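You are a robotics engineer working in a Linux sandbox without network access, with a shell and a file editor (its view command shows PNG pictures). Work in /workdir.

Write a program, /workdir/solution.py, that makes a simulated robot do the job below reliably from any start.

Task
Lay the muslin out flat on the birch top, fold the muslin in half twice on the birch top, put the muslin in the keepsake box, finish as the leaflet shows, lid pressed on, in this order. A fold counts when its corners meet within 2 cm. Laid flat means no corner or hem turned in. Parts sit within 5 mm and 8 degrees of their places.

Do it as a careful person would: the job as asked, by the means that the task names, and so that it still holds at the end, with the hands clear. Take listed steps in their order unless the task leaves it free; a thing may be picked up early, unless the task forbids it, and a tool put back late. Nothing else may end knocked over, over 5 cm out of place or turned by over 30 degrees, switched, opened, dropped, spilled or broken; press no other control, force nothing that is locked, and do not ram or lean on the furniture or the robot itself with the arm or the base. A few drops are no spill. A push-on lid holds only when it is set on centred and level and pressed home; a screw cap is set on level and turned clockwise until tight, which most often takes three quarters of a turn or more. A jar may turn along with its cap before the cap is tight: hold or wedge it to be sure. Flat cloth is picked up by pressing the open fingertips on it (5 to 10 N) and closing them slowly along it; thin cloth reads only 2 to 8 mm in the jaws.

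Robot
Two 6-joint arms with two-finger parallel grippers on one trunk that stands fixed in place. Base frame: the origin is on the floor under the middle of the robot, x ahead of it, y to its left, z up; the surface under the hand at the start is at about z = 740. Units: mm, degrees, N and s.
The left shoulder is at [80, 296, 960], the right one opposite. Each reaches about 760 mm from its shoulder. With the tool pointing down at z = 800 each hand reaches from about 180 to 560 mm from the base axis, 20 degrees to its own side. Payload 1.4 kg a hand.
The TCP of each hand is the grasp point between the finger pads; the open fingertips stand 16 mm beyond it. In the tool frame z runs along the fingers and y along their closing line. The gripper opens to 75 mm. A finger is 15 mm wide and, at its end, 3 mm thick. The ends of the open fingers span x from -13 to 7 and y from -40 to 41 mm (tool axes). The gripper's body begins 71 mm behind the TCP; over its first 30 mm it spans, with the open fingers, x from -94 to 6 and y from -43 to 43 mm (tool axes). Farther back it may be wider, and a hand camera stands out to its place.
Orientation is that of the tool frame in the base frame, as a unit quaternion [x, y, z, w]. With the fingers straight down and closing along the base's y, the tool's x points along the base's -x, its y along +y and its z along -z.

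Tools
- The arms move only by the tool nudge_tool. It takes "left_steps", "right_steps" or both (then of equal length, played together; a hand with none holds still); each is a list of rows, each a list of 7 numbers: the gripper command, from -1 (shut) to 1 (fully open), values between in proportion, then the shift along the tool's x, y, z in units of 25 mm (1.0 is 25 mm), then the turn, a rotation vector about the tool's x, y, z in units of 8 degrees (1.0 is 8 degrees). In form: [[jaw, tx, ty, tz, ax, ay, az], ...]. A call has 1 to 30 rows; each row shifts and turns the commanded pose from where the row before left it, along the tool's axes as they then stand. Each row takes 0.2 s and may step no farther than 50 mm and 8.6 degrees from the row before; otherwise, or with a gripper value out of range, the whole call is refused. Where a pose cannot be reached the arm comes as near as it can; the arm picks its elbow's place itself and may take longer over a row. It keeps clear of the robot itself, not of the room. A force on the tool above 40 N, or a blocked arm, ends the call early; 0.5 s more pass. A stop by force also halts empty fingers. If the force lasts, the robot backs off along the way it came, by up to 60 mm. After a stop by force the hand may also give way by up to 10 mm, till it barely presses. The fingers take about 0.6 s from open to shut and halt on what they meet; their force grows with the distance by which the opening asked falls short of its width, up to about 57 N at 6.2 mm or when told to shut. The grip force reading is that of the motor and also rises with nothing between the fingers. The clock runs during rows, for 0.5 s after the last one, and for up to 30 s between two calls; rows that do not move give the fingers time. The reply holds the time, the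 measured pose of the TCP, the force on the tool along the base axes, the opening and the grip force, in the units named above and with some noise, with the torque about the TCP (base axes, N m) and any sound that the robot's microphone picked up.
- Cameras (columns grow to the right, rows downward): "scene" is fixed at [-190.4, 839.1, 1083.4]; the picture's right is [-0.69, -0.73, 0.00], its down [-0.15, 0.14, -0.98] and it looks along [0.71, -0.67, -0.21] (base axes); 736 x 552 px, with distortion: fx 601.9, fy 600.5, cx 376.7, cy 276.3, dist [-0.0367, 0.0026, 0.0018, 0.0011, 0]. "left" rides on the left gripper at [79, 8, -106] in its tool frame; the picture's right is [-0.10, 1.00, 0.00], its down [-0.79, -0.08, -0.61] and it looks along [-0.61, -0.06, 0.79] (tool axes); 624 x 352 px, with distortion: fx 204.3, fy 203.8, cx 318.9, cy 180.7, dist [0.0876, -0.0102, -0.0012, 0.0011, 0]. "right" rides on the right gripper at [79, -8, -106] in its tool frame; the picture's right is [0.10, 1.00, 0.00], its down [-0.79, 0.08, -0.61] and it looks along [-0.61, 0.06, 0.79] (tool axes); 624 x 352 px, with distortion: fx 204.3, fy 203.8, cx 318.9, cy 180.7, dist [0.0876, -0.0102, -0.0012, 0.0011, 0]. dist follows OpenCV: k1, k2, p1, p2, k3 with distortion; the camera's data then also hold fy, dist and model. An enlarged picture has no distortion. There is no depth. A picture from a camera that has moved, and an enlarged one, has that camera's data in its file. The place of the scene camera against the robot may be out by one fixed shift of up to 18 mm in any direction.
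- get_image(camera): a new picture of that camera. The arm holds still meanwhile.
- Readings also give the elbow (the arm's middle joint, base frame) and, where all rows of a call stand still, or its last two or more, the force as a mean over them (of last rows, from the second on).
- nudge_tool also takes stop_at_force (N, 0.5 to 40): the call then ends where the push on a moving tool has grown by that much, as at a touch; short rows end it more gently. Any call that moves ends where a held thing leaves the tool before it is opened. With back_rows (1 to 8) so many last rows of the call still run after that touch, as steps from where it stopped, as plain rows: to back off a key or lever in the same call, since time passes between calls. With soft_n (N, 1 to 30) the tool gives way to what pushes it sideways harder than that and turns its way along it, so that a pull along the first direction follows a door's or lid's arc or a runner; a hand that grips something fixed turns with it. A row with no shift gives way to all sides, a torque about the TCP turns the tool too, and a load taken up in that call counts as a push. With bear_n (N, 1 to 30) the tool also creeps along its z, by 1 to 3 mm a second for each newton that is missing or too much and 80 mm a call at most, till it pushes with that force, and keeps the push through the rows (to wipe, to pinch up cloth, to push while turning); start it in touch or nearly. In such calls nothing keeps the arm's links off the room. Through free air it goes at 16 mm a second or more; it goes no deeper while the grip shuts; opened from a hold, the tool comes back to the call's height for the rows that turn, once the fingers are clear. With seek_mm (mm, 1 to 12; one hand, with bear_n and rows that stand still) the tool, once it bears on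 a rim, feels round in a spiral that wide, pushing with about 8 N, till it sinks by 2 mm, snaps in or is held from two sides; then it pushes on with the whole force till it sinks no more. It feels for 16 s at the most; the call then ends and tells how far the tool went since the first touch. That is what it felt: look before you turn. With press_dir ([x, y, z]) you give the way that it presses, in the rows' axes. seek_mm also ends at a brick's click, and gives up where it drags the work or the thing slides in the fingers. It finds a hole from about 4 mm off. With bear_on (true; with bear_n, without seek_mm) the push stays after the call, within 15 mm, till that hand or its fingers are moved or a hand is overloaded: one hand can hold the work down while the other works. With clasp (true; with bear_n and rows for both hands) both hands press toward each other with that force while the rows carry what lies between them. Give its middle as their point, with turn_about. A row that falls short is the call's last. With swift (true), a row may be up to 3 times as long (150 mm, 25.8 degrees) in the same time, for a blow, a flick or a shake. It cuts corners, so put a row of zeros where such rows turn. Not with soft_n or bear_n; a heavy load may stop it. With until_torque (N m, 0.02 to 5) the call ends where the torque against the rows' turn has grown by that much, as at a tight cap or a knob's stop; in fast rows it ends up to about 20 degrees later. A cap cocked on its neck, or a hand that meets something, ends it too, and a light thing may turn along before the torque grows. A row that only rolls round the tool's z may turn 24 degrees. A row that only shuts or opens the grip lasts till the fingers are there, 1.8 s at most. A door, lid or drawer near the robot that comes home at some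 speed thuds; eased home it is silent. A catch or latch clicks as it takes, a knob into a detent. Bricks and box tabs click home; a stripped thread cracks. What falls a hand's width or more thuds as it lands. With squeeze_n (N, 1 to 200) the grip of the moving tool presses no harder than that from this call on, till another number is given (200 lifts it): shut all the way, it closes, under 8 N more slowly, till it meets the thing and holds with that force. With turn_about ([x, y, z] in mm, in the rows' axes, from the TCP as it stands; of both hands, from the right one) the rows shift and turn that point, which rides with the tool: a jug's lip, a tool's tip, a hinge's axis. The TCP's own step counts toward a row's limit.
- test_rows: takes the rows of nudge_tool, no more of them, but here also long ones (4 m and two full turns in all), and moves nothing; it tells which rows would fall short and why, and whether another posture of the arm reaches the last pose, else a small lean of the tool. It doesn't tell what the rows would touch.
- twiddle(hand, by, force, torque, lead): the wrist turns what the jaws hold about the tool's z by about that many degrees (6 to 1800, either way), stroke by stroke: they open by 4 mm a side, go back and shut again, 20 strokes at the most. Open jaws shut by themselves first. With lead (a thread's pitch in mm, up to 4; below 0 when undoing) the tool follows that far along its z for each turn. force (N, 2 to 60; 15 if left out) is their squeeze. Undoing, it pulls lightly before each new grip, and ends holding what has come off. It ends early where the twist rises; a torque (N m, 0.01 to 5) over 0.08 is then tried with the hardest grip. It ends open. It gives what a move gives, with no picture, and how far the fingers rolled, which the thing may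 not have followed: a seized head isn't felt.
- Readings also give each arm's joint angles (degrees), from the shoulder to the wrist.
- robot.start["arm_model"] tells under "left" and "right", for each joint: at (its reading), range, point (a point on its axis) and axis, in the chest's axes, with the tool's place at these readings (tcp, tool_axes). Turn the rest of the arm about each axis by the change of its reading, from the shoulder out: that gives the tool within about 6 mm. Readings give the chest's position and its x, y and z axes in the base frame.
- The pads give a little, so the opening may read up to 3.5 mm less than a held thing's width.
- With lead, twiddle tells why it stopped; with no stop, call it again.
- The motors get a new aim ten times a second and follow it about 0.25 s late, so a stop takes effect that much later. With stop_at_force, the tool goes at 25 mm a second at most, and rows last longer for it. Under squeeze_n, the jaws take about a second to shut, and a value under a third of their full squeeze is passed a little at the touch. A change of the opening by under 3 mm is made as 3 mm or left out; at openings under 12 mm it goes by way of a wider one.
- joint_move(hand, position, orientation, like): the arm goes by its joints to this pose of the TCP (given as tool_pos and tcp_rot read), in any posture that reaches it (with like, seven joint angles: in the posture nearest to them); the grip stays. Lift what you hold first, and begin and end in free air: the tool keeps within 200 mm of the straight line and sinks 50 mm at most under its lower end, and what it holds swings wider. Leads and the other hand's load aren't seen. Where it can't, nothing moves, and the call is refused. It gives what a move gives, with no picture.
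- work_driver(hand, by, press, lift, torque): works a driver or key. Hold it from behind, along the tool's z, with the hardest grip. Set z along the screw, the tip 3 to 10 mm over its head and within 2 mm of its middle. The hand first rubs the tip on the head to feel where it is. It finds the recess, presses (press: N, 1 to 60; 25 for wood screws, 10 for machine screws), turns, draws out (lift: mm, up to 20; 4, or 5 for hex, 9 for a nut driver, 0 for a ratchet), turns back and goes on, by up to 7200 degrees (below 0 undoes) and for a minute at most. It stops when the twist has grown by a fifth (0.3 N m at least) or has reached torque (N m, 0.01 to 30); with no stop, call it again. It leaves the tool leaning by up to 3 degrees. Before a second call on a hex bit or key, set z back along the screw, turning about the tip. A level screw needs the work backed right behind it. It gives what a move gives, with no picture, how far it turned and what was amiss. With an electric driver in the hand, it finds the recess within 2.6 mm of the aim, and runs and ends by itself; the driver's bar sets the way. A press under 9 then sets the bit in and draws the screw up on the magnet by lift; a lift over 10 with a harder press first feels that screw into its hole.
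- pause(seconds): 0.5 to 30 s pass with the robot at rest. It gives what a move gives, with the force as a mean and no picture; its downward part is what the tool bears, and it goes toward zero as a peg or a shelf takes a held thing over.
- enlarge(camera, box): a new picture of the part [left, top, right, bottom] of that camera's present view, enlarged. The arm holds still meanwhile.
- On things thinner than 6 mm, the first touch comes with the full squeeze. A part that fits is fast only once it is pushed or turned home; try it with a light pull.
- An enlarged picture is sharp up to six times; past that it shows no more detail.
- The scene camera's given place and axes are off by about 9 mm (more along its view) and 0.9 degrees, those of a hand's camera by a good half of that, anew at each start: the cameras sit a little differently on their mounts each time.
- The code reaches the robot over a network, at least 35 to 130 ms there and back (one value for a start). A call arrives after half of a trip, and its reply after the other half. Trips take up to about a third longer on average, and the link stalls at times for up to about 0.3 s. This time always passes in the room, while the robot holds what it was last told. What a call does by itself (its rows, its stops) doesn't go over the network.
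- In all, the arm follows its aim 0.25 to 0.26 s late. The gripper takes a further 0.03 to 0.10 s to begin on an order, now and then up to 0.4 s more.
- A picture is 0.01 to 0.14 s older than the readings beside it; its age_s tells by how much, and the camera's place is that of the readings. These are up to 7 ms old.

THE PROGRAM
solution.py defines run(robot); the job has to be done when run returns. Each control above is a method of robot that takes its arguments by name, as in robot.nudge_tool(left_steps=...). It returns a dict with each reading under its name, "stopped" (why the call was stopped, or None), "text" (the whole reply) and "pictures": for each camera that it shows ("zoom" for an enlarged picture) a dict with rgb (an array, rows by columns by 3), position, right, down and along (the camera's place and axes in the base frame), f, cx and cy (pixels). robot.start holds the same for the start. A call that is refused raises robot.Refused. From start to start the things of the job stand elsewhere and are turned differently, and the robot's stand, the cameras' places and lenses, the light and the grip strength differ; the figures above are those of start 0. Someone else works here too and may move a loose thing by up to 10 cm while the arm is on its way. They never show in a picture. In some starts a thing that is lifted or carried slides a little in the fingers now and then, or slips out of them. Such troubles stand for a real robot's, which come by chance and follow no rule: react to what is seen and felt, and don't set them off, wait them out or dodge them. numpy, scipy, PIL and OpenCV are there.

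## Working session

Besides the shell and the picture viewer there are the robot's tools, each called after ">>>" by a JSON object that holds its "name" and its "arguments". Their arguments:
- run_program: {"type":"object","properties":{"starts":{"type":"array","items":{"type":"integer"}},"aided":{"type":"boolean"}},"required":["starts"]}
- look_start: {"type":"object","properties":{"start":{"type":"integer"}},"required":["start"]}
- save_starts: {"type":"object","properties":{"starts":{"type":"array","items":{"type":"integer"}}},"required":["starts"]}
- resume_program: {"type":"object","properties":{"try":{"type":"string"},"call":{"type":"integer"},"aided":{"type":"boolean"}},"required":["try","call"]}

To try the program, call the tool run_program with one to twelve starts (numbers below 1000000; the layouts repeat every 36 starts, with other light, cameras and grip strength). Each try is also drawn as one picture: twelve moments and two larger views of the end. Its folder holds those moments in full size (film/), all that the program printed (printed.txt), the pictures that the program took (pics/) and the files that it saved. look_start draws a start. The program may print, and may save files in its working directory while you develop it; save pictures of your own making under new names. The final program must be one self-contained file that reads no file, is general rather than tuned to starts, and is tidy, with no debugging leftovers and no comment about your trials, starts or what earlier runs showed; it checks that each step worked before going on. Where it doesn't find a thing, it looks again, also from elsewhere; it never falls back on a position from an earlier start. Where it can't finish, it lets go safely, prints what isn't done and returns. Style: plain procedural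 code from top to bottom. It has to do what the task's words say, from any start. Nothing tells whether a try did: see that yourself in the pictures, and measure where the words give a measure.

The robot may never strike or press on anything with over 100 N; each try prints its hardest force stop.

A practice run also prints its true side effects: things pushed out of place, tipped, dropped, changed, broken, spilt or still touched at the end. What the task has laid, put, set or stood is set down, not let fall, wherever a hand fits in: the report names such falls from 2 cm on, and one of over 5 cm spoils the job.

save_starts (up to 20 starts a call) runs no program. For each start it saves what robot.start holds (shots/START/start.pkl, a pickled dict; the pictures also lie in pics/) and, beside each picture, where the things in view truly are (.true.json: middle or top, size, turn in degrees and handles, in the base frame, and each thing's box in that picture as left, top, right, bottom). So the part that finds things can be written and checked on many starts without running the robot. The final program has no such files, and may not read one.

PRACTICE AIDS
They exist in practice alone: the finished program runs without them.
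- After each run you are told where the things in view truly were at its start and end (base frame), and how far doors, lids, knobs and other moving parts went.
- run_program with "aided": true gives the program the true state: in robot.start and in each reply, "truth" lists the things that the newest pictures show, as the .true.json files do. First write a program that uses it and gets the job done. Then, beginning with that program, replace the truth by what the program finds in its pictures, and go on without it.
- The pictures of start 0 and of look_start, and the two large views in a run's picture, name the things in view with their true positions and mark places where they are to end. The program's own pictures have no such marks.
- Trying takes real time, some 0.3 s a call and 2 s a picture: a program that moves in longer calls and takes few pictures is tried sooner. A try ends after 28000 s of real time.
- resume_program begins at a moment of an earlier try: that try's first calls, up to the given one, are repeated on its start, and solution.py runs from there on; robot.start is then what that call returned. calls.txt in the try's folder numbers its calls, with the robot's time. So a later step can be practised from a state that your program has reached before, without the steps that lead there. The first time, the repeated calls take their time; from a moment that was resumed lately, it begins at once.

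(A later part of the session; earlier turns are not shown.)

```bash
cd /workdir; cat src/p1_arm.py
```

```text
"""Lay out and fold the muslin, pack the keepsake box as the leaflet shows, and press its lid on.

Lengths are in mm and angles in degrees, in the base frame. A pose is (position, rotation matrix).
"""
import cv2
import numpy as np
from scipy.ndimage import map_coordinates
from scipy.spatial.transform import Rotation
from scipy.stats import theilslopes

HANDS = ('left', 'right')
SIDE = {'left': 1, 'right': -1}
X, Y, Z = np.eye(3)
TABLE = 740.
FINGERTIP = 16.
JOINT_RANGE = np.array([[-140, 140], [-88, 118], [16, 175], [-88, 88], [-88, 88], [-118, 118.]])
HAND_HULL = np.array([[79, 0, -106], [-94, -43, -71], [-94, 43, -71], [6, -43, -71], [6, 43, -71.]])
TRUNK_FRONT, TRUNK_TOP, TRUNK_SIDE = 190., 895., 505.

STATE = {}                                          # the robot and its newest readings
AIM = {}                                            # each hand's commanded pose, as the motors read
JAW = {}                                            # each hand's commanded opening
ERROR = {hand: np.zeros(15) for hand in HANDS}      # joint offsets, camera shift and turn, shoulder shift
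THINGS = {}                                         # the pose in which each thing was last seen


# ---------------------------------------------------------------- geometry

def turn(vector):
    return cv2.Rodrigues(np.radians(np.asarray(vector, float)))[0]


def turn_vector(rotation):
    return Rotation.from_matrix(rotation).as_rotvec(degrees=True)


def unit(vector):
    return vector / np.linalg.norm(vector)


def distance(a, b):
    return np.linalg.norm(np.asarray(a)[..., :2] - np.asarray(b)[..., :2], axis=-1)


def bearing(vector):
    return np.degrees(np.arctan2(vector[1], vector[0]))


def heading(yaw):
    return turn(yaw * Z)[:, 0]


def wrap(angle, period=360):
    return (angle + period / 2) % period - period / 2


def at_height(point, z):
    return np.array([point[0], point[1], z], float)


def placed(points, pose):
    return np.asarray(points) @ pose[1].T + pose[0]


def downward(yaw=0., pitch=0., roll=0.):
    """A tool that points down, faces along yaw, and has its fingertips swung forward by pitch."""
    return turn(yaw * Z) @ turn(-pitch * Y) @ turn(roll * X) @ np.diag([-1., 1., -1.])


# ---------------------------------------------------------------- kinematics

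def shoulder(hand):
    return np.array([60., 300. * SIDE[hand], 960.])


def azimuth(hand, point):
    return bearing(np.asarray(point)[:2] - shoulder(hand)[:2])


def tool_pose(hand, q):
    rotation = turn(q[0] * Z)
    position = shoulder(hand) + rotation @ [20, 0, 0]
    for angle, link in zip(q[1:4], ([0, 0, 264.2], [-59.8, 0, 245], [0, 0, 73.8])):
        rotation = rotation @ turn(angle * Y)
        position = position + rotation @ link
    rotation = rotation @ turn(q[4] * X) @ turn(q[5] * Z)
    return position + rotation @ [44.1, 0, 166.6], rotation


def joints(hand, pose):
    """The joint angles for a pose; beyond the arm's length, those of the stretched arm."""
    position, rotation = pose
    wrist = position - rotation @ [44.1, 0, 166.6] - shoulder(hand)
    swing = bearing(wrist)
    local = turn(-swing * Z) @ rotation
    side = np.degrees(np.arcsin(-local[1, 2]))
    pitch = np.degrees(np.arctan2(local[0, 2], local[2, 2])) % 360
    roll = bearing((turn(-side * X) @ turn(-pitch * Y) @ local)[:, 0])
    out = np.hypot(*wrist[:2]) - 20 - 73.8 * np.sin(np.radians(pitch))
    up = wrist[2] - 73.8 * np.cos(np.radians(pitch))
    bend = np.arccos(np.clip((out ** 2 + up ** 2 - 264.2 ** 2 - 252.2 ** 2) / (2 * 264.2 * 252.2), -1, 1))
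    upper = np.degrees(np.arctan2(out, up) - np.arctan2(252.2 * np.sin(bend), 264.2 + 252.2 * np.cos(bend)))
    elbow = np.degrees(bend) + 13.72
    return np.array([swing, upper, elbow, pitch - upper - elbow, side, roll])


def slack(q, error):
    """How far the joints truly stand from their readings: fixed offsets and the elbow's sag."""
    return error[:6] + [0, 0, .55 * np.sin(np.radians(q[1] + q[2] - 14)), 0, 0, 0]


def true_pose(hand, q, error=None):
    error = ERROR[hand] if error is None else error
    position, rotation = tool_pose(hand, q + slack(q, error))
    return position + error[12:], rotation


def read_joints(hand, pose):
    q = joints(hand, (pose[0] - ERROR[hand][12:], pose[1]))
    return q - slack(q, ERROR[hand])


def reachable(hand, pose, margin=3.):
    q, hull = read_joints(hand, pose), placed(HAND_HULL, pose)
    return bool(np.all(q > JOINT_RANGE[:, 0] + margin) and np.all(q < JOINT_RANGE[:, 1] - margin) and q[2] > 35
                and np.all((hull[:, 0] > TRUNK_FRONT + margin) | (hull[:, 2] > TRUNK_TOP) | (abs(hull[:, 1]) > TRUNK_SIDE)))


def leaning(hand, position, rotation):
    """That pose, leant as little as the arm needs to reach it, and drawn toward its resting pose if that is not enough."""
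    for part in np.arange(0, 1, .05):
        point, axes = between((np.asarray(position, float), rotation), rest_pose(hand), part)
        for lean in sorted(range(-24, 70, 2), key=abs):
            pose = point, turn(lean * heading(azimuth(hand, point) - 90)) @ axes
            if reachable(hand, pose):
                return pose
    return rest_pose(hand)


def pitched(hand, ends, yaw, least=0):
    """The pose with the fingers' ends at that point, closing level, and pitched as little as the arm needs."""
    for pitch in range(least, 50, 2):
        rotation = downward(yaw, pitch)
        pose = ends - rotation @ [0, 0, FINGERTIP], rotation
        if reachable(hand, pose, 5) and reachable(hand, (pose[0] + 25 * Z, rotation), 2):
            return pose
    return None


def raised(hand, pose, height):
    return leaning(hand, pose[0] + height * Z, pose[1])


# ---------------------------------------------------------------- motion

def reading(hand):
    reply = STATE['reply']
    return np.array(reply[hand + '_tool_pos'], float), Rotation.from_quat(reply[hand + '_tcp_rot']).as_matrix()


def where(hand):
    return true_pose(hand, joints(hand, reading(hand)))


def aimed(hand):
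    return true_pose(hand, joints(hand, AIM[hand]))


def opening(hand):
    return STATE['reply'][hand + '_gripper_width']


def step_count(a, b, step, spin=None):
    angle = np.linalg.norm(turn_vector(a[1].T @ b[1]))
    return max(1, int(np.ceil(max(np.linalg.norm(b[0] - a[0]) / step, angle / (spin or min(7.5, step / 4 + 2))))))


def between(a, b, part):
    return a[0] + (b[0] - a[0]) * part, a[1] @ turn(turn_vector(a[1].T @ b[1]) * part)


def route(hand, a, b, step=40., count=None):
    """Poses along the straight line from a to b; by way of the joints where that is out of reach."""
    count = count or step_count(a, b, step)
    path = [between(a, b, (i + 1) / count) for i in range(count)]
    if all(reachable(hand, pose, .5) for pose in path[:-1]):
        return path
    first, last = read_joints(hand, a), read_joints(hand, b)
    while True:
        path = [true_pose(hand, first + (last - first) * (i + 1) / count) for i in range(count)]
        if all(step_count(u, v, step) == 1 for u, v in zip([a] + path, path)):
            return path
        count += 1


def rows_for(paths, jaw):
    """The rows that take the hands along their paths; long steps are split, and AIM and JAW follow."""
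    rows = {hand: [] for hand in paths}
    JAW.update({} if jaw is None else dict.fromkeys(paths, float(jaw)))
    for i in range(max(len(path) for path in paths.values())):
        legs = {hand: (AIM[hand], tool_pose(hand, read_joints(hand, path[min(i, len(path) - 1)])))
                for hand, path in paths.items()}
        count = max(step_count(*leg, 48, 8.3) for leg in legs.values())
        for hand, leg in legs.items():
            for part in np.arange(1, count + 1) / count:
                (position, rotation), AIM[hand] = AIM[hand], between(*leg, part)
                step = np.r_[rotation.T @ (AIM[hand][0] - position) / 25, turn_vector(rotation.T @ AIM[hand][1]) / 8]
                rows[hand].append([JAW[hand] / 37.5 - 1] + np.round(step, 6).tolist())
    return rows


def send(rows, **options):
    """Has the hands run their rows, and listens for the lid. False if they were stopped on the way."""
    reply = STATE['reply'] = STATE['robot'].nudge_tool(**{hand + '_steps': rows[hand] for hand in rows}, **options)
    STATE['snapped'] = 'pop' not in reply['text'] and ('snap' in reply['text'] or STATE.get('snapped'))
    if not reply['stopped'] and 'as far as' not in reply['text']:
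        return True
    for hand in rows:
        AIM[hand] = reading(hand)
        if not reply['stopped']:
            renew_aim(hand)
    return False


def play(paths, jaw=None, rest=0, **options):
    """Runs the hands along paths of true poses. False if they were stopped on the way."""
    rows = rows_for({hand: path + path[-1:] * rest for hand, path in paths.items()}, jaw)
    return all(send({hand: rows[hand][first:first + 30] for hand in rows}, **options)
               for first in range(0, max(map(len, rows.values())), 30))


def renew_aim(hand):
    """Gives the robot the hand's aim outright, after rows that it could not follow to their end."""
    try:
        STATE['reply'] = STATE['robot'].joint_move(hand=hand, position=AIM[hand][0].tolist(),
                                                   orientation=Rotation.from_matrix(AIM[hand][1]).as_quat().tolist())
    except STATE['robot'].Refused:
        pass


def move(hand, *poses, step=40., jaw=None, rest=0, **options):
    path = [aimed(hand)]
    for pose in poses:
        path += route(hand, path[-1], pose, step)
    return play({hand: path[1:]}, jaw, rest, **options)


def shift(hand, offset, **options):
    position, rotation = aimed(hand)
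    return move(hand, leaning(hand, position + offset, rotation), **options)


def move_both(poses, step=40., jaw=None, rest=0, count=None, **options):
    count = count or max(step_count(aimed(hand), pose, step) for hand, pose in poses.items())
    paths = {hand: route(hand, aimed(hand), pose, step, count) for hand, pose in poses.items()}
    return play(paths, jaw, rest, **options)


def corrected(hand, pose, gain=.85):
    """The hand's aim, moved on by what the hand still lacks of that pose."""
    (position, rotation), aim = where(hand), aimed(hand)
    return aim[0] + gain * (pose[0] - position), turn(gain * turn_vector(pose[1] @ rotation.T)) @ aim[1]


def home_in(poses, tolerance=2.5, rounds=3):
    for _ in range(rounds):
        off = {hand: pose for hand, pose in poses.items() if np.linalg.norm(pose[0] - where(hand)[0]) > tolerance}
        if not off:
            return
        move_both({hand: corrected(hand, pose) for hand, pose in off.items()}, step=15)


def grip(hands, width):
    """Sets the fingers to that opening, with the arms at rest."""
    JAW.update(dict.fromkeys(hands, float(width)))
    send({hand: [[width / 37.5 - 1, 0, 0, 0, 0, 0, 0]] for hand in hands})


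def rest_pose(hand):
    return np.array([280., 300. * SIDE[hand], 980.]), downward()


def park(hand, **options):
    move(hand, leaning(hand, *rest_pose(hand)), **options)
```

```bash
cd /workdir; cat src/p5_brink.py src/p6_job.py; cat dev/e69.py; cat dev/x0.py
```

```text
# ---------------------------------------------------------------- folding at the table's edge

SCOOP_END = [(62, -8, 75), (52, -40, 75), (10, -40, 75), (9, -3, 75), (7, -1, 18)]
SCOOP_CORNER = [(66, -8, 75), (56, -43, 75), (7, -43, 75), (9, -33, 75), (17, -18, 75), (19, -2, 75), (18, 0, 18)]
FOLD_UP = [(0, 16, 1), (.03, 31, 1), (.08, 47, .96), (.14, 61, .84), (.22, 74, .64), (.31, 84, .36), (.4, 91, .04), (.5, 94, -.3)]
HOLD = 80.                                          # how far from the first crease the strip's end is held
FOLD_OVER = [(.58, 90, 26), (.66, 84, 34), (.74, 76, 43), (.82, 66, 51), (.89, 55, 57), (.95, 42, 57), (1, 24, 57)]
STOW_UP = [(0, 20, 1), (15, 60, .9), (35, 110, .75), (50, 170, .6), (60, 235, .5)]
STOW_DOWN = [(-28, 235, -25), (-33, 200, -33), (-33, 175, -35), (-22, 145, -35), (-2, 120, -35), (18, 95, -35), (38, 70, -33),
             (54, 50, -30), (62, 34, -26)]


def brink(along, out=0.):
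    """A point at the table's left edge, or that far beyond it."""
    return placed([along, out, 0], STATE['brink'])


def find_brink():
    """Finds the table's left edge, where the light top gives way to the darker floor."""
    STATE['brink'] = STATE['home'][0] + [-145, 165, 0], turn(30 * Z)
    view = look('left', brink(110, -40), 20, 200)
    grid = ground((110, 0), (160, 120), 0, 1.)
    level = cv2.GaussianBlur(np.log(sample(view['rgb'][..., 1], project(view, placed(grid, STATE['brink']))) + .05), (0, 0), 1.5)
    points = grid[np.arange(len(grid)), np.argmin(np.gradient(level, axis=1), 1), :2]
    slope, offset = theilslopes(points[:, 1], points[:, 0], method='joint')[:2]
    say('   brink', slope, offset, np.median(abs(points @ [-slope, 1] - offset)))
    if np.median(abs(points @ [-slope, 1] - offset)) > 3:
        raise RuntimeError("the table's edge was not found")
    STATE['brink'] = brink(0, offset), turn((30 + bearing([1, slope])) * Z)


def watch_muslin(spot):
    """The left hand's views of the muslin from two sides of that spot, and its outline."""
    views = [look('left', np.maximum(spot, [TRUNK_FRONT + 130, 0, 0]), yaw, 190) for yaw in (-50, 30)]
    return views, muslin_outline(views, spot)


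def folded(edge, folds, yaw, slack=22):
    """Whether the outline is that of the muslin folded in half so many times."""
    if edge is None:
        return False
    excess = rectangle(edge, yaw)[1] - [MUSLIN / 2, MUSLIN / folds]
    return np.all(abs(excess) < slack) and spread(edge) > .4 / folds


def creases(views, edge):
    """The area of the lines that show well within the outline, where a layer ends short or is turned back."""
    grid = ground(edge.mean(0), (340, 340), TABLE + 5, 1.)
    inner = cv2.distanceTransform(filled(edge, grid), cv2.DIST_L2, 5) > 12
    levels = [np.log(sample(view['rgb'][..., 1], project(view, grid)) + .05) for view in views]
    slopes = [np.hypot(*np.gradient(cv2.GaussianBlur(level, (0, 0), 1.5))) for level in levels]
    return np.sum(inner & (np.max(slopes, 0) > .017))


def draw_muslin(edge, folds, yaw, goal, goal_yaw):
    """Drags the folded muslin, which faces about along yaw, till it faces along goal_yaw with its lead at the goal.

    The strip's lead is its left end, and the packet's is where the corners meet. It is reckoned from the opposite
    side, since what hangs over the table's edge looks shorter than it is.
    """
    lead = (0, 1) if folds == 1 else (1, -1)
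    for attempt in range(8):
        if not folded(edge, folds, yaw, 35):
            break
        (middle, rotation), size = rectangle(edge, yaw)
        point = middle + rotation[:, :2] @ (([MUSLIN / 2 + 4, MUSLIN / folds + 8] - size / 2) * lead)
        yaw = bearing(rotation[:, 0])
        spin = wrap(goal_yaw - yaw)
        off = np.r_[((point - goal) @ STATE['brink'][1])[:2], spin]
        say('   off', off, size)
        if np.all(abs(off) < np.multiply([12, 5, 7 * folds], 1 + attempt / 6)):
            return edge
        way = goal + turn(spin * Z) @ (middle - point) - middle
        if folds == 1:
            stops, spots = [(0 * X, 0), (way, spin)], np.outer([60, 30, 0], np.sign(way @ rotation[:, 1]) * rotation[:, 1])
        else:
            stops, spots = [(0 * X, 0), (min(way[0] + 20, 0) * X, 0), (way, spin)], np.outer([0, 20, 35], X)
        if not any(drag_muslin([(middle + run + turn(angle * Z) @ spot, angle) for run, angle in stops]) for spot in spots):
            break
        edge, yaw = watch_muslin(middle + way)[1], yaw + spin
    return None


def swing_packet(edge, yaw, goal_yaw):
    """Turns the packet by drawing it round in an arc, with the fingers pressing its corners together. Gives its outline."""
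    middle, rotation = rectangle(edge, yaw)[0]
    yaw = bearing(rotation[:, 0])
    for aside in (60, 100):
        pivot = middle + 60 * heading(yaw - 45) - aside * Y
        arc = [(pivot + 98 * heading(yaw - 45 + angle), angle) for angle in np.linspace(0, goal_yaw - yaw, 10)]
        if drag_muslin([(middle + 50 * heading(yaw - 45), 0)] + arc, 34):
            return watch_muslin(pivot + 48 * heading(goal_yaw - 45))[1]
    return None


def tipped(ends, lean, stance):
    """The left hand's pose with its fingers' ends there, leant to the right about the way that it faces."""
    yaw, pitch = stance[1:3]
    rotation = turn(lean * heading(yaw)) @ downward(yaw, pitch)
    return ends - rotation @ [0, 0, FINGERTIP], rotation


def scooping(spot, stance, out, z, width):
    """The leant pose, opened that wide, in which the lower finger's end is so far beyond and above that spot."""
    z = max(z, 16 + 75 * np.sin(np.radians(stance[3])))
    position, rotation = tipped(spot + out * heading(stance[1] + 90) + z * Z, stance[3], stance)
    return position + width / 2 * np.sign(rotation[2, 1]) * rotation[:, 1], rotation


def choose_stance(depth, steps, way_on, wanted):
    """Where along the edge, and with what yaw, pitch and lean, the left hand can take an overhang and go on from it.

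    The muslin's middle, which lies depth from the edge, must be clear of the trunk, and its side clear of the box.
    """
    options = [(along, yaw, pitch, lean) for along in range(55, 106, 10) for yaw in range(6, 31, 4)
               for pitch in range(0, 26, 5) for lean in (-56, -50, -42, -34)]
    for stance in sorted(options, key=lambda stance: np.linalg.norm(np.subtract(stance, wanted) / [15, 6, 10, 6])):
        along, yaw = stance[:2]
        poses = [scooping(brink(along), stance, *step) for step in steps]
        poses += [tipped(brink(along) - back * heading(yaw + 90) + z * Z, lean, stance) for back, z, lean in way_on]
        room = along + 2.7 * (yaw - 30) < 82 and (brink(along) - depth * heading(yaw + 90))[0] > TRUNK_FRONT + 40
        if room and all(reachable('left', pose, 4) for pose in poses):
            return stance
    raise RuntimeError("the table's edge is out of reach")


def take_overhang(point, stance, steps):
    """Lifts the overhang on one finger, where the line through that point crosses the edge, and shuts the other on it."""
    out, beyond = heading(stance[1] + 90), STATE['brink'][1][:, 1]
    spot = point + (brink(0) - point) @ beyond / (out @ beyond) * out
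    aside, below, *rise, shut = (scooping(spot, stance, *step) for step in steps)
    move('left', leaning('left', *tipped(spot + 45 * out + 50 * Z, .6 * stance[3], stance)), aside, below, jaw=75, step=20)
    home_in({'left': below}, 2); closeup('left', 130)
    for pose in rise:
        move('left', corrected('left', pose, 1), step=8); len(rise) > 2 and pose is not rise[-1] and closeup('left', 130)
    closeup('left', 130)
    for part in np.linspace(0, 1, 4)[1:]:
        move('left', corrected('left', between(rise[-1], shut, part), 1), jaw=75 + part * (steps[-1][2] - 75), step=6)
    closeup('left', 130)
    grip(['left'], 0); closeup('left', 130); say('   took', opening('left'), (ends_at('left') - spot) @ turn(stance[1] * Z), stance); muslin('took')
    if holding('left') and opening('left') < 8:
        return True
    grip(['left'], 30)
    shift('left', 50 * out + 30 * Z, step=15)
    lift(['left'], 70)
    return False


def strip_end(guess, axes, side):
    """Looks down on the strip's left (1) or right (-1) end. Gives the point that is to be held there, or to lie there."""
    edge = muslin_outline([picture('left')], guess)
    if edge is None:
        return guess
    local = (edge - guess) @ axes
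    beside = local[(abs(side * local[:, 1] + 25) < 15) & (abs(local[:, 0] + HOLD) < 25), 0]
    end = local[(abs(local[:, 0] + HOLD - 100) < 20) & (abs(local[:, 1]) < 25), 1]
    say('   end', side, len(beside), len(end), [np.median(beside) + HOLD, np.median(end)], 'at', guess)
    return guess + axes @ [np.median(beside) + HOLD, np.median(end), 0] if min(len(beside), len(end)) > 8 else guess


def strip_ends(edge, yaw):
    """The points of the strip's left and right end that lie on the line along which it is held."""
    found = corners(edge, yaw)
    return [found[-1, hand][0] + HOLD * unit(found[1, hand][0] - found[-1, hand][0]) for hand in HANDS]


def fold_again(edge):
    """Draws the strip's left end over the table's edge, takes it there, and turns it over onto the right end.

    Gives views of the muslin then, its outline, and the way that it faces.
    """
    stance = choose_stance(110, SCOOP_END, [(222 * part, z, lean) for part, z, lean in FOLD_OVER], (70, 26, 12, -52))
    along, yaw, pitch, lean = stance
    length = distance(*strip_ends(edge, 0))
    for _ in range(3):
        edge = draw_muslin(edge, 1, yaw / 2, brink(along, 31), yaw)
        if edge is None:
            break
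        left, right = strip_ends(edge, yaw)
        axes = turn((bearing(left - right) - 90) * Z)
        stance = along, bearing(axes[:, 0]), pitch, lean
        if take_overhang(left, stance, SCOOP_END):
            start = at_height(placed(FINGERTIP * Z, where('left')), TABLE)
            lap = np.array([(start - left) @ axes[:, 0], length - (start - right) @ axes[:, 1] - 6, 0])

            def arc(end, way):
                return [leaning('left', *tipped(start + part * (end + axes @ lap - start) + z * Z, angle, stance))
                        for part, z, angle in way]

            play({'left': arc(right, [(part, z, share * lean) for part, z, share in FOLD_UP] + FOLD_OVER[:3])}, rest=2); muslin('mid')
            right = strip_end(right, axes, -1); closeup('left', 300)
            poses = arc(right, FOLD_OVER[3:])
            play({'left': poses})
            home_in({'left': poses[-1]}, 1.5); muslin('down'); closeup('left', 200); picture('left'); DBG['axes'] = axes; say('   ends', left, right, 'length', length, 'seen lap', (left - start) @ axes[:, 1], 'lap', lap, 'start', start, 'final', ends_at('left'), 'yaw', stance[1])
            let_go(['left'], -axes[:, 1])
            return *watch_muslin(right + 68 * axes[:, 1]), stance[1]
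        edge = watch_muslin((left + right) / 2)[1]
    return [], None, yaw


def stow_muslin(edge, yaw):
    """Draws the packet's four corners over the table's edge, takes them together, and lays the packet in the box."""
    stance = choose_stance(56, SCOOP_CORNER, [(back, z, -45 * share) for back, z, share in STOW_UP], (55, 26, 12, -52))
    facing = stance[1] + 135
    edge = swing_packet(edge, yaw, facing)
    for _ in range(3):
        edge = draw_muslin(edge, 2, facing, brink(stance[0], 48), facing)
        if edge is None:
            break
        corner, inward, _ = corners(edge, facing)[1, 'right']
        stance = stance[0], bearing(inward) + 90, *stance[2:]
        if take_overhang(corner, stance, SCOOP_CORNER):
            start = placed(FINGERTIP * Z, where('left')); meet('took')
            play({'left': [leaning('left', *tipped(start + back * inward + z * Z, share * stance[3], stance))
                           for back, z, share in STOW_UP]}, rest=2); muslin('hung'); meet('hung'); closeup('left', 300)
            way = 0, bearing(THINGS['box'][1][:, 0]) + 45, 20
            move('left', *(leaning('left', *tipped(THINGS['box'][0] - 6 * heading(way[1]) + run * heading(way[1] + 90) + z * Z, lean, way))
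                           for run, z, lean in STOW_DOWN), step=22); muslin('laid'); meet('laid'); closeup('left', 300); say('   laid at', ends_at('left') - THINGS['box'][0])
            held = holding('left')
            grip(['left'], 24)
            shift('left', 12 * heading(way[1] + 90) + 26 * Z, step=10)
            lift(['left'], 90, step=30)
            return held
        edge = watch_muslin(corner + 96 * inward)[1]
    return False


# ---------------------------------------------------------------- the job

PARKED = np.array([160, 245, 0])                    # where the box stands meanwhile, from its own place


def slide_box(spot):
    """Draws the box along the table to that spot by its right wall."""
    for attempt in range(4):
        if not locate('left', 'box'):
            break
        position, rotation = THINGS['box'] = THINGS['box'][0], seat('lid')[1]
        if distance(position, spot) < 12 and abs(bearing(rotation[:, 0])) < 4:
            park('left')
            return
        far = distance(shoulder('left'), spot) > 450
        grasp = pitched('left', placed([-10, -102, 52], THINGS['box']), bearing(rotation[:, 0]), 12 * far)
        move('left', raised('left', grasp, 100), raised('left', grasp, 40), jaw=30)
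        if lower('left', grasp) < 8:
            grip(['left'], 0)
            note_grasp('left', THINGS['box'])
            goal = hand_for((spot, np.eye(3)))
            move('left', corrected('left', goal, 1), step=15)
            home_in({'left': goal}, 3, 2)
            THINGS['box'] = upright((at_height(in_hand('left')[0], TABLE), in_hand('left')[1]))
            grip(['left'], 30)
        lift(['left'], 60)
    raise RuntimeError('the box could not be moved')


def clear_lane():
    """Moves the lid to the right and the box to the left, which leaves room for the muslin between them."""
    home = STATE['home'][0]
    STATE['middle'] = np.array([max(home[0] - 25, 320), max(home[1] - 315, -20), TABLE])
    for name in ('tray', 'tin', 'brick'):
        if not locate('right', name):
            raise RuntimeError(f'the {name} was not found')
    x = max(home[0] - 65, 265)
    y = max([home[1] - 560] + [THINGS[name][0][1] + 148 for name in ('tin', 'brick') if THINGS[name][0][0] < x + 146])
    bring('lid', np.array([x, y, TABLE + 5]))
    tray_end = placed([[x, y, 0] for x in (-28, 28) for y in (-100, 100)], THINGS['tray'])[:, 1].max()
    STATE['lane'] = np.array([max(home[0] - 105, 255), max(home[1] - 225, tray_end + 170), TABLE])
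    slide_box(home + PARKED)


def stowed():
    """Whether the muslin is seen to lie within the box."""
    if not locate('left', 'box'):
        raise RuntimeError('the box was not found')
    views = [look('left', placed([-20, 0, 10], THINGS['box']), yaw, 190) for yaw in (-25, 15)]
    edge = muslin_outline(views, THINGS['box'][0])
    return edge is not None and np.all(over('box', edge, 8))


def retrieve_muslin():
    """Takes the muslin by its top layer, wherever it lies on the left side, and lets it down in the lane."""
    for attempt in range(4):
        views = [look('left', spot, yaw, 190) for spot in (brink(80, -110), THINGS['box'][0]) for yaw in (-40, 25)]
        edge = muslin_outline(views, brink(80, -110))
        if edge is None or edge[:, 1].max() < lane(0, 260)[1]:
            return
        for point, inward, _ in sorted(tips(views, edge), key=lambda tip: tip[0][1] - tip[0][0]):
            pose = single_pose('left', point + (30 + 10 * attempt) * inward, inward)
            if pose:
                if pinch({'left': pose}, True):
                    drop_in_lane('left')
                break


def pack_muslin():
    """Lays the muslin flat, folds it twice and puts it in the box. A step that spoils it sends it back to the start."""
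    for attempt in range(6):
        if not fold_once(flatten(min(attempt, 1))):
            continue
        views, edge = see_muslin(); say('   strip', rectangle(edge)[1], creases(views, edge))
        if not (folded(edge, 1, 0, 14) and rectangle(edge)[1][0] < 144 and creases(views, edge) < 170 + 40 * attempt):
            continue
        park('right')
        slide_box(STATE['home'][0] + PARKED)
        views, edge, yaw = fold_again(edge)
        if folded(edge, 2, yaw) and creases(views, edge) < 550 + 200 * attempt:
            slide_box(STATE['home'][0] + PARKED)
            if stow_muslin(edge, yaw) and stowed():
                return
        retrieve_muslin()
    raise RuntimeError('the muslin could not be folded and put in the box')


def withdraw():
    """Sets down whatever a hand holds, and takes both hands clear."""
    for hand in HANDS:
        if JAW[hand] == 0 and opening(hand) > 8:
            lower(hand, (at_height(where(hand)[0], TABLE + FINGERTIP), where(hand)[1]))
        grip([hand], 75)
        lift([hand], 100)
        park(hand)


def run(robot):
    to_do = ['muslin', 'tray', 'tin', 'brick', 'lid']
    begin(robot)
    try:
        calibrate()
        STATE['home'] = THINGS['box']
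        clear_lane()
        find_brink()
        pack_muslin()
        to_do.remove('muslin')
        slide_box(STATE['home'][0])
        while to_do:
            put_in_place(to_do[0])
            to_do.pop(0)
        print('Done: the muslin is folded, the box is packed and its lid is pressed on.')
    except (RuntimeError, robot.Refused) as trouble:
        print(f'Stopped, because {trouble}. Not in place: {", ".join(to_do) or "the box"}.')
        withdraw()
DBG['extra'] = []
def true_corners(): return np.array(DBG['truth']['muslin']['own_corners'], float)
def note_uncurl(hand, spot, inward):
    C = true_corners(); i = np.argmin(distance(C, spot)); d = C[i] - ends_at(hand)
    say('   UNCURL', hand, i, 'open', opening(hand), 'ends z %.1f' % (ends_at(hand)[2] - 740), 'corner in %.0f up %.0f' % (d @ inward, d[2]))
def table_of(r):
    views, edge = r
    if is_square(edge):
        C = true_corners(); pose, size = rectangle(edge); out = []
        for (end, h), (p, _, gap) in corners(edge).items():
            i = np.argmin(distance(C, p)); out.append('%d:%d,%d,%d(%.0f)' % (i, *np.round((C[i] - p) @ pose[1] * [-end, -SIDE[h], 1]), gap))
        say('   STATE', *out)
logged('see_muslin', table_of)
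for n in ('retrieve_muslin', 'drag_muslin'): logged(n)
logged('swing_packet', lambda r, *a: meet('swung'))
logged('hem_curls', lambda r, *a: say('   curls', bool(r)))
logged('stowed', lambda r: fold_error('stowed', THINGS['box'][1]))
class Late(Exception): pass
_send = send
def send(rows, **o):
    if STATE['reply']['time_s'] > LIMIT: raise Late()
    return _send(rows, **o)
LIMIT = 900
_slide = slide_box
def slide_box(spot):
    if 'stowed' in DBG['marks']: raise Late()
    return _slide(spot)
def main(robot):

    STATE['reply'] = robot.start
    try: _run(robot)
    except Late: say('LATE')
STARTS = {-190.4: 0, -1076.1: 1, -183.2: 2, -150.0: 3, 141.5: 4, 91.3: 5, 145.1: 6, -69.2: 7, 124.0: 8, -431.3: 9, -166.3: 10, 167.9: 11, -263.1: 12, -59.2: 13, -333.3: 14, -29.3: 15, -257.6: 16, 33.6: 17, -447.9: 18, 11.2: 19, -254.6: 20, -1.5: 21, -322.0: 22, 37.2: 23, -107.8: 24, -93.2: 25, -201.4: 26, -19.9: 27, -260.4: 28, 120.2: 29, 113.9: 30, 21.8: 31, 89.6: 32, -731.4: 33, 38.0: 34, -196.0: 35}
```

```bash
cd /workdir; cat dev/dbg.py dev/x1.py dev/x3.py dev/c5.py dev/c6.py dev/c7.py; cat dev/t105.py; cat dev/st3.py
```

```text
# ================= development layer
import pickle, time, traceback
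np.set_printoptions(precision=1, suppress=True, linewidth=220)
DBG = {'views': [], 'calls': 0, 'truth': {}, 'marks': {}}
def say(*a):
    if 'out' not in DBG: DBG['out'] = open('out.txt', 'w')
    print(f"[{DBG['calls']} t{STATE['reply']['time_s']:.0f}]", *a, file=DBG['out'], flush=True)
def callers(): return [f.name for f in traceback.extract_stack() if f.name not in ('<module>', 'run', 'main', 'call', 'callers', 'as_view', 'picture', '<listcomp>', 'play')][-5:]
class Proxy:
    def __init__(self, robot): self.robot = robot; self.start = robot.start; self.Refused = robot.Refused; self.note(robot.start)
    def note(self, r):
        if 'truth' in r: DBG['truth'].update({t['name']: t for t in r['truth']})
    def __getattr__(self, name):
        def call(**k):
            try: r = getattr(self.robot, name)(**k)
            except self.Refused as e: say('  REFUSED', name, str(e)[:200], callers()); raise
            DBG['calls'] += 1; self.note(r)
            if name in ('nudge_tool', 'joint_move', 'pause'):
                odd = [l[:230] for l in r['text'].split('\n') if not l.startswith(('left_', 'right_', 'chest', 'time_s', 'truth', 'head', 'stops so far')) and 'joints allow' not in l]
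                if odd: say('  !!', name, odd, callers(), *[(h, joints(h, AIM[h]), np.array(r[h + '_joint angles'])) for h in HANDS if h + '_steps' in k])
            return r
        return call
_as_view = as_view
def as_view(hand, shot):
    v = _as_view(hand, shot)
    DBG['views'].append(dict({k: w for k, w in v.items() if k != 'rgb'}, png=cv2.imencode('.png', shot['rgb'])[1], gain=BALANCE[hand], call=DBG['calls'],
        tag=callers(), truth=dict(DBG['truth']), things=dict(THINGS), jaw=JAW.get(hand), t=STATE['reply']['time_s']))
    return v
def muslin(tag=''):
    m = DBG['truth'].get('muslin', {})
    say(tag, 'muslin', ' '.join(f'({c[0]:.0f},{c[1]:.0f},{c[2] - 740:.0f})' for c in m.get('own_corners', [])), m.get('lies_open'), m.get('top_z'), {k: v for k, v in m.items() if 'fold' in k})
    return np.array(m.get('own_corners'))
def state(hand, tag=''):
    r = STATE['reply']; say(' ', tag, hand, where(hand)[0], 'aim', aimed(hand)[0], 'F', r.get(hand + '_mean force', r[hand + '_wrist_force']), 'w', opening(hand), r[hand + '_grip_force'])
def mark(name):
    DBG['marks'][name] = pickle.dumps(dict(call=DBG['calls'], AIM=AIM, JAW=JAW, ERROR=ERROR, THINGS=THINGS, BALANCE=BALANCE, MOUNT=MOUNT, STATE={k: v for k, v in STATE.items() if k not in ('robot', 'reply')})); say('MARK', name)
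def restore(robot, blob):
    d = pickle.loads(blob); STATE.update(robot=robot, reply=robot.start)
    for k in ('AIM', 'JAW', 'ERROR', 'THINGS', 'BALANCE', 'MOUNT', 'STATE'): globals()[k].update(d[k])
_run = run
def run(robot):
    t = time.time()
    try: main(Proxy(robot))
    except Exception: say(traceback.format_exc()); print('EXC', traceback.format_exc().split('\n')[-2])
    finally:
        say('end; real', round(time.time() - t))
        pickle.dump(dict(views=DBG['views'], error=ERROR, things=THINGS, mount=MOUNT, marks=DBG['marks'], state={k: v for k, v in STATE.items() if k not in ('robot', 'reply')}, extra=DBG.get('extra')), open('log.pkl', 'wb'))
def T(name): return np.array(DBG['truth'][name]['centre'])
def variant(options):
    import os
    for i in range(len(options)):
        try: os.mkdir(f'/workdir/dev/q/{i}'); return options[i]
        except FileExistsError: pass
    return options[0]
def zoom_at(hand, p, half=40):
    v = picture(hand); u = project(v, np.array(p, float)); b = np.clip([u[0] - half, u[1] - half * .56, u[0] + half, u[1] + half * .56], 0, [623, 351, 623, 351])
    as_view(hand, STATE['robot'].enlarge(camera=hand, box=[int(x) for x in b])['pictures']['zoom']); DBG['views'][-1]['zoom'] = 1; del DBG['views'][-2]
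NAMES = {'box': 'keepsake box', 'lid': 'keepsake lid', 'tray': 'little tray', 'tin': 'tooth tin', 'brick': 'toy brick'}
def report(name, tag='truth'):
    t = DBG['truth'].get(NAMES[name]); b = DBG['truth'].get('keepsake box')
    if t and b: say('   ', tag, name, np.array(t['centre']) - b['centre'], t['yaw'], t['tilt'], t['foot_top_z'], 'box', b['centre'], b['yaw'])
def off_truth(name):
    t = DBG['truth'].get(NAMES[name])
    if not t or name not in THINGS: return ''
    c = placed([0, 0, {'lid': 23.5}.get(name, SIZE[name][2] / 2)], THINGS[name])
    return f"err {c - t['centre']} yaw {wrap(bearing(THINGS[name][1][:, 0]) - t['yaw'] - 90, SYMMETRY[name]):.1f} tilt {np.degrees(np.arccos(THINGS[name][1][2, 2])):.0f}/{t['tilt']}"
def logged(name, after=None):
    f = globals()[name]
    def g(*a, **k):
        r = f(*a, **k); (after or (lambda r, *a, **k: say(' ', name, '->', r if isinstance(r, (bool, type(None))) else '.', [x for x in a if isinstance(x, (str, tuple, bool, int, float, np.floating)) and np.isscalar(x)])))(r, *a, **k); return r
    globals()[name] = g
def slant(R):
    yaw = bearing(R[:, 1]) - 90; z = turn(-yaw * Z) @ R[:, 2]; return np.round([yaw, np.degrees(np.arcsin(z[0])), np.degrees(np.arcsin(z[1]))])
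logged('recognise', lambda r, name, *a: say('  recognise', name, r, round(float(STATE['match']), 2), STATE.get('fit'), off_truth(name)))
logged('plan', lambda r, hand, name, *a: say('   plan', hand, name, r and (r[0][0], slant(r[0][1]), r[1:3]), off_truth(name), STATE.get('fit')))
logged('take', lambda r, hand, name, *a: say('  take', hand, name, bool(r), opening(hand), STATE.get('grasp', [0])[0]))
for n in ('set_down', 'pack'): logged(n)
def _seen(r):
    views, edge = r; STATE['n'] = STATE.get('n', -1) + 1; muslin('look %d' % STATE['n']); mark('look%d' % STATE['n'])
    try: g = ('gaps', np.array([c[2] for c in corners(edge).values()]).round(), 'off')
    except Exception: g = ()
    say('   area %.2f' % spread(edge), 'size', rectangle(edge)[1], *(g if is_square(edge) or folded(edge, 1, 0) or folded(edge, 2, 0) else ('tips', [(t[0][:2].round().astype(int).tolist(), round(float(t[2]), 1)) for t in tips(views, edge)])))
    if DBG.get('meet'): meet(DBG.pop('meet'))
def grips(): return [(opening(h), STATE['reply'][h + '_grip_force']) for h in HANDS]
def meet(tag):
    if 'muslin' not in DBG['truth']: return
    C = np.array(DBG['truth']['muslin']['own_corners']); D = np.linalg.norm(C[:, None] - C, axis=-1); say('MEET', tag, D[np.triu_indices(4, 1)].round())
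logged('see_muslin', _seen)
logged('pinch', lambda r, p, *a, **k: say('  pinch', r, grips(), *[(q[0].round(), round(bearing(-q[1][:, 0])), round(np.degrees(np.arccos(-q[1][2, 2])))) for q in p.values()]))
logged('hang', lambda r, *a: (say('  span %.0f' % span(), grips())))
logged('flatten', lambda r, *a: (say('FLAT'), mark('flat')))
logged('fold_once', lambda r, *a: (say('  fold_once ->', r), DBG.update(meet='once')))
logged('fold_again', lambda r, *a: (say('  fold_again ->', r[1] is not None and (rectangle(*r[1:])[1], np.array([c[2] for c in corners(*r[1:]).values()]).round(), 'creases', creases(*r[:2]))), meet('twice'), mark('twice')))
logged('watch_muslin', lambda r, *a: (muslin('watch'), meet('watch')))
logged('stowed', lambda r, *a: (say('  stowed ->', r), muslin('in'), meet('stowed'), mark('stowed')))
logged('clear_lane', lambda r: mark('lane'))
logged('put_in_place', lambda r, name: (mark(name), say('DONE', name)))
for n in ('shake_out', 'fetch_muslin', 'stow_muslin'): logged(n)
0 and logged('press_down', lambda r, hands: say('   pressed', [(round(where(h)[0][2] - 756), round(aimed(h)[0][2] - where(h)[0][2])) for h in hands]))

def fold_error(tag, axes):
    C = np.array(DBG['truth']['muslin']['own_corners']); say('ERR', tag, ((C - C.mean(0)) @ axes).round().astype(int).tolist())
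logged('fold_again', lambda r, *a: 'axes' in DBG and fold_error('twice', DBG['axes']))
def ends_at(hand): return placed([0, 0, FINGERTIP], where(hand))
def closeup(hand, half=50): zoom_at(hand, ends_at(hand) + 8 * Z, half)
def note(hand, hem, u, t):
    c = (ends_at(hand) - hem) @ u; w = opening(hand); R = where(hand)[1]
    say('    ', t, 'outer %.1f inner %.1f w %.1f z %.1f aim-u %.1f aim-z %.1f slope %.1f' % (c - w / 2, c + w / 2, w, ends_at(hand)[2] - 740, (aimed(hand)[0] - where(hand)[0]) @ u, (aimed(hand)[0] - where(hand)[0])[2], np.degrees(np.arcsin((R[:, 1] * np.sign(R[:, 1] @ u))[2]))))
    if t in ('down', 'up') or t == 'close' and 20 < w < 29: closeup(hand, 70)
from u2 import *
def band(views, edge):
    left, right = (corners(edge)[-1, hand][0] for hand in HANDS)
    D=np.arange(2, 70, 2)
    grid = np.linspace(left, right, 30)[2:-2, None] + np.outer(D, unit(np.cross(left - right, Z))) + 2 * Z
    L = np.array([sample(view['rgb'][..., 1], project(view, grid)) for view in views])
    L = (L/(L[..., -5:].mean(-1,keepdims=True)+.01)).min(0)[:,:-5]
    return np.median(L.min(1)), np.median(D[L.argmin(1)]), np.percentile(L.min(1),[20,80])
out=[]
for r in rows:
    e=r['e']; pose,size=rectangle(e)
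    if not(250<size[1]<295 and 180<size[0]<295 and spread(e)*271**2/size.prod()>.87): continue
    V=prep(r); loc=(r['C']-pose[0])@pose[1]; n=np.argsort(loc[:,0])[:2]; n=n[np.argsort(-loc[n,1])]
    K=corners(e); ins=[(r['C'][i]-K[-1,h][0])@pose[1][:,0] for i,h in zip(n,HANDS)]
    ln=np.mean([distance(K[-1,h][0],K[1,h][0]) for h in HANDS])
    b=band(V,e); out.append((b[0],r['tag'],b[1],b[2],r['open'],spread(e),ln,np.array(ins),loc[n,2],bool(hem_curls(V,e))))
pickle.dump(out,open('t105.pkl','wb'))
for o in sorted(out)[::4]: print('%.2f %-10s at %2.0f (%.2f %.2f) open %.2f spr %.2f len %.0f'%(o[0],o[1],o[2],*o[3],*o[4:7]),o[7].round(),o[8].round(),o[9])
import re,sys,glob
for f in sorted([f for r in sys.argv[1].split(',') for f in glob.glob(f'/workdir/runs/{int(r):03d}_start*/out.txt')],key=lambda f:int(f.split('start')[-1].split('/')[0])):
    s=f.split('start')[-1].split('/')[0]; o=[]
    for l in open(f):
        if '!!' in l: o.append('!'+('S' if 'left the' in l else 'F' if 'force' in l else 'R' if 'as far' in l or 'short' in l else '?'))
        elif ' look ' in l and 'muslin' in l: o.append(l.split('look ')[1].split()[0]+':'+l.split(') ')[-1].split()[0][1:])
        elif ' gaps ' in l: o.append('g'+l.split('gaps')[1].split('off')[0].replace('.','').replace('[ ','[').replace('  ',' ').strip().replace(' ',','))
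        elif 'take_end' in l: o.append(('T' if 'True' in l else 't')+('n' if ' -1 ' in l else 'f')+''.join(c for c,w in (('<','left'),('>','right')) if w in l))
        elif 'smooth_corner' in l: o.append('S'+('n' if '(-1' in l else 'f')+('<' if 'left' in l else '>'))
        elif 'fold_' in l or 'stow_' in l: o.append('F' if 'True' in l else 'f')
        elif 'variant' in l: o.append('('+l.split('variant ')[1].strip()+')')
        elif '  pinch False' in l: o.append('x')
        elif '  side' in l: o.append('s'+l.split()[-1][:-2])
        elif 'shake_out ->' in l: o.append(('L' if 'True' in l else 'l')+('-' if '[-1' in l else ''))
        elif 'pull_corner ->' in l: o.append(('C' if '-> True' in l else 'c')+('h' if 'True]' in l else ''))
        elif 'MEET' in l: o.append(l.split('MEET')[1].strip().replace('. ',' '))
        elif 'fetch' in l or 'FLAT' in l or 'Error' in l or 'fold_' in l: o.append(' '.join(l.split()[2:5]))
    print(s,' '.join(o))
```

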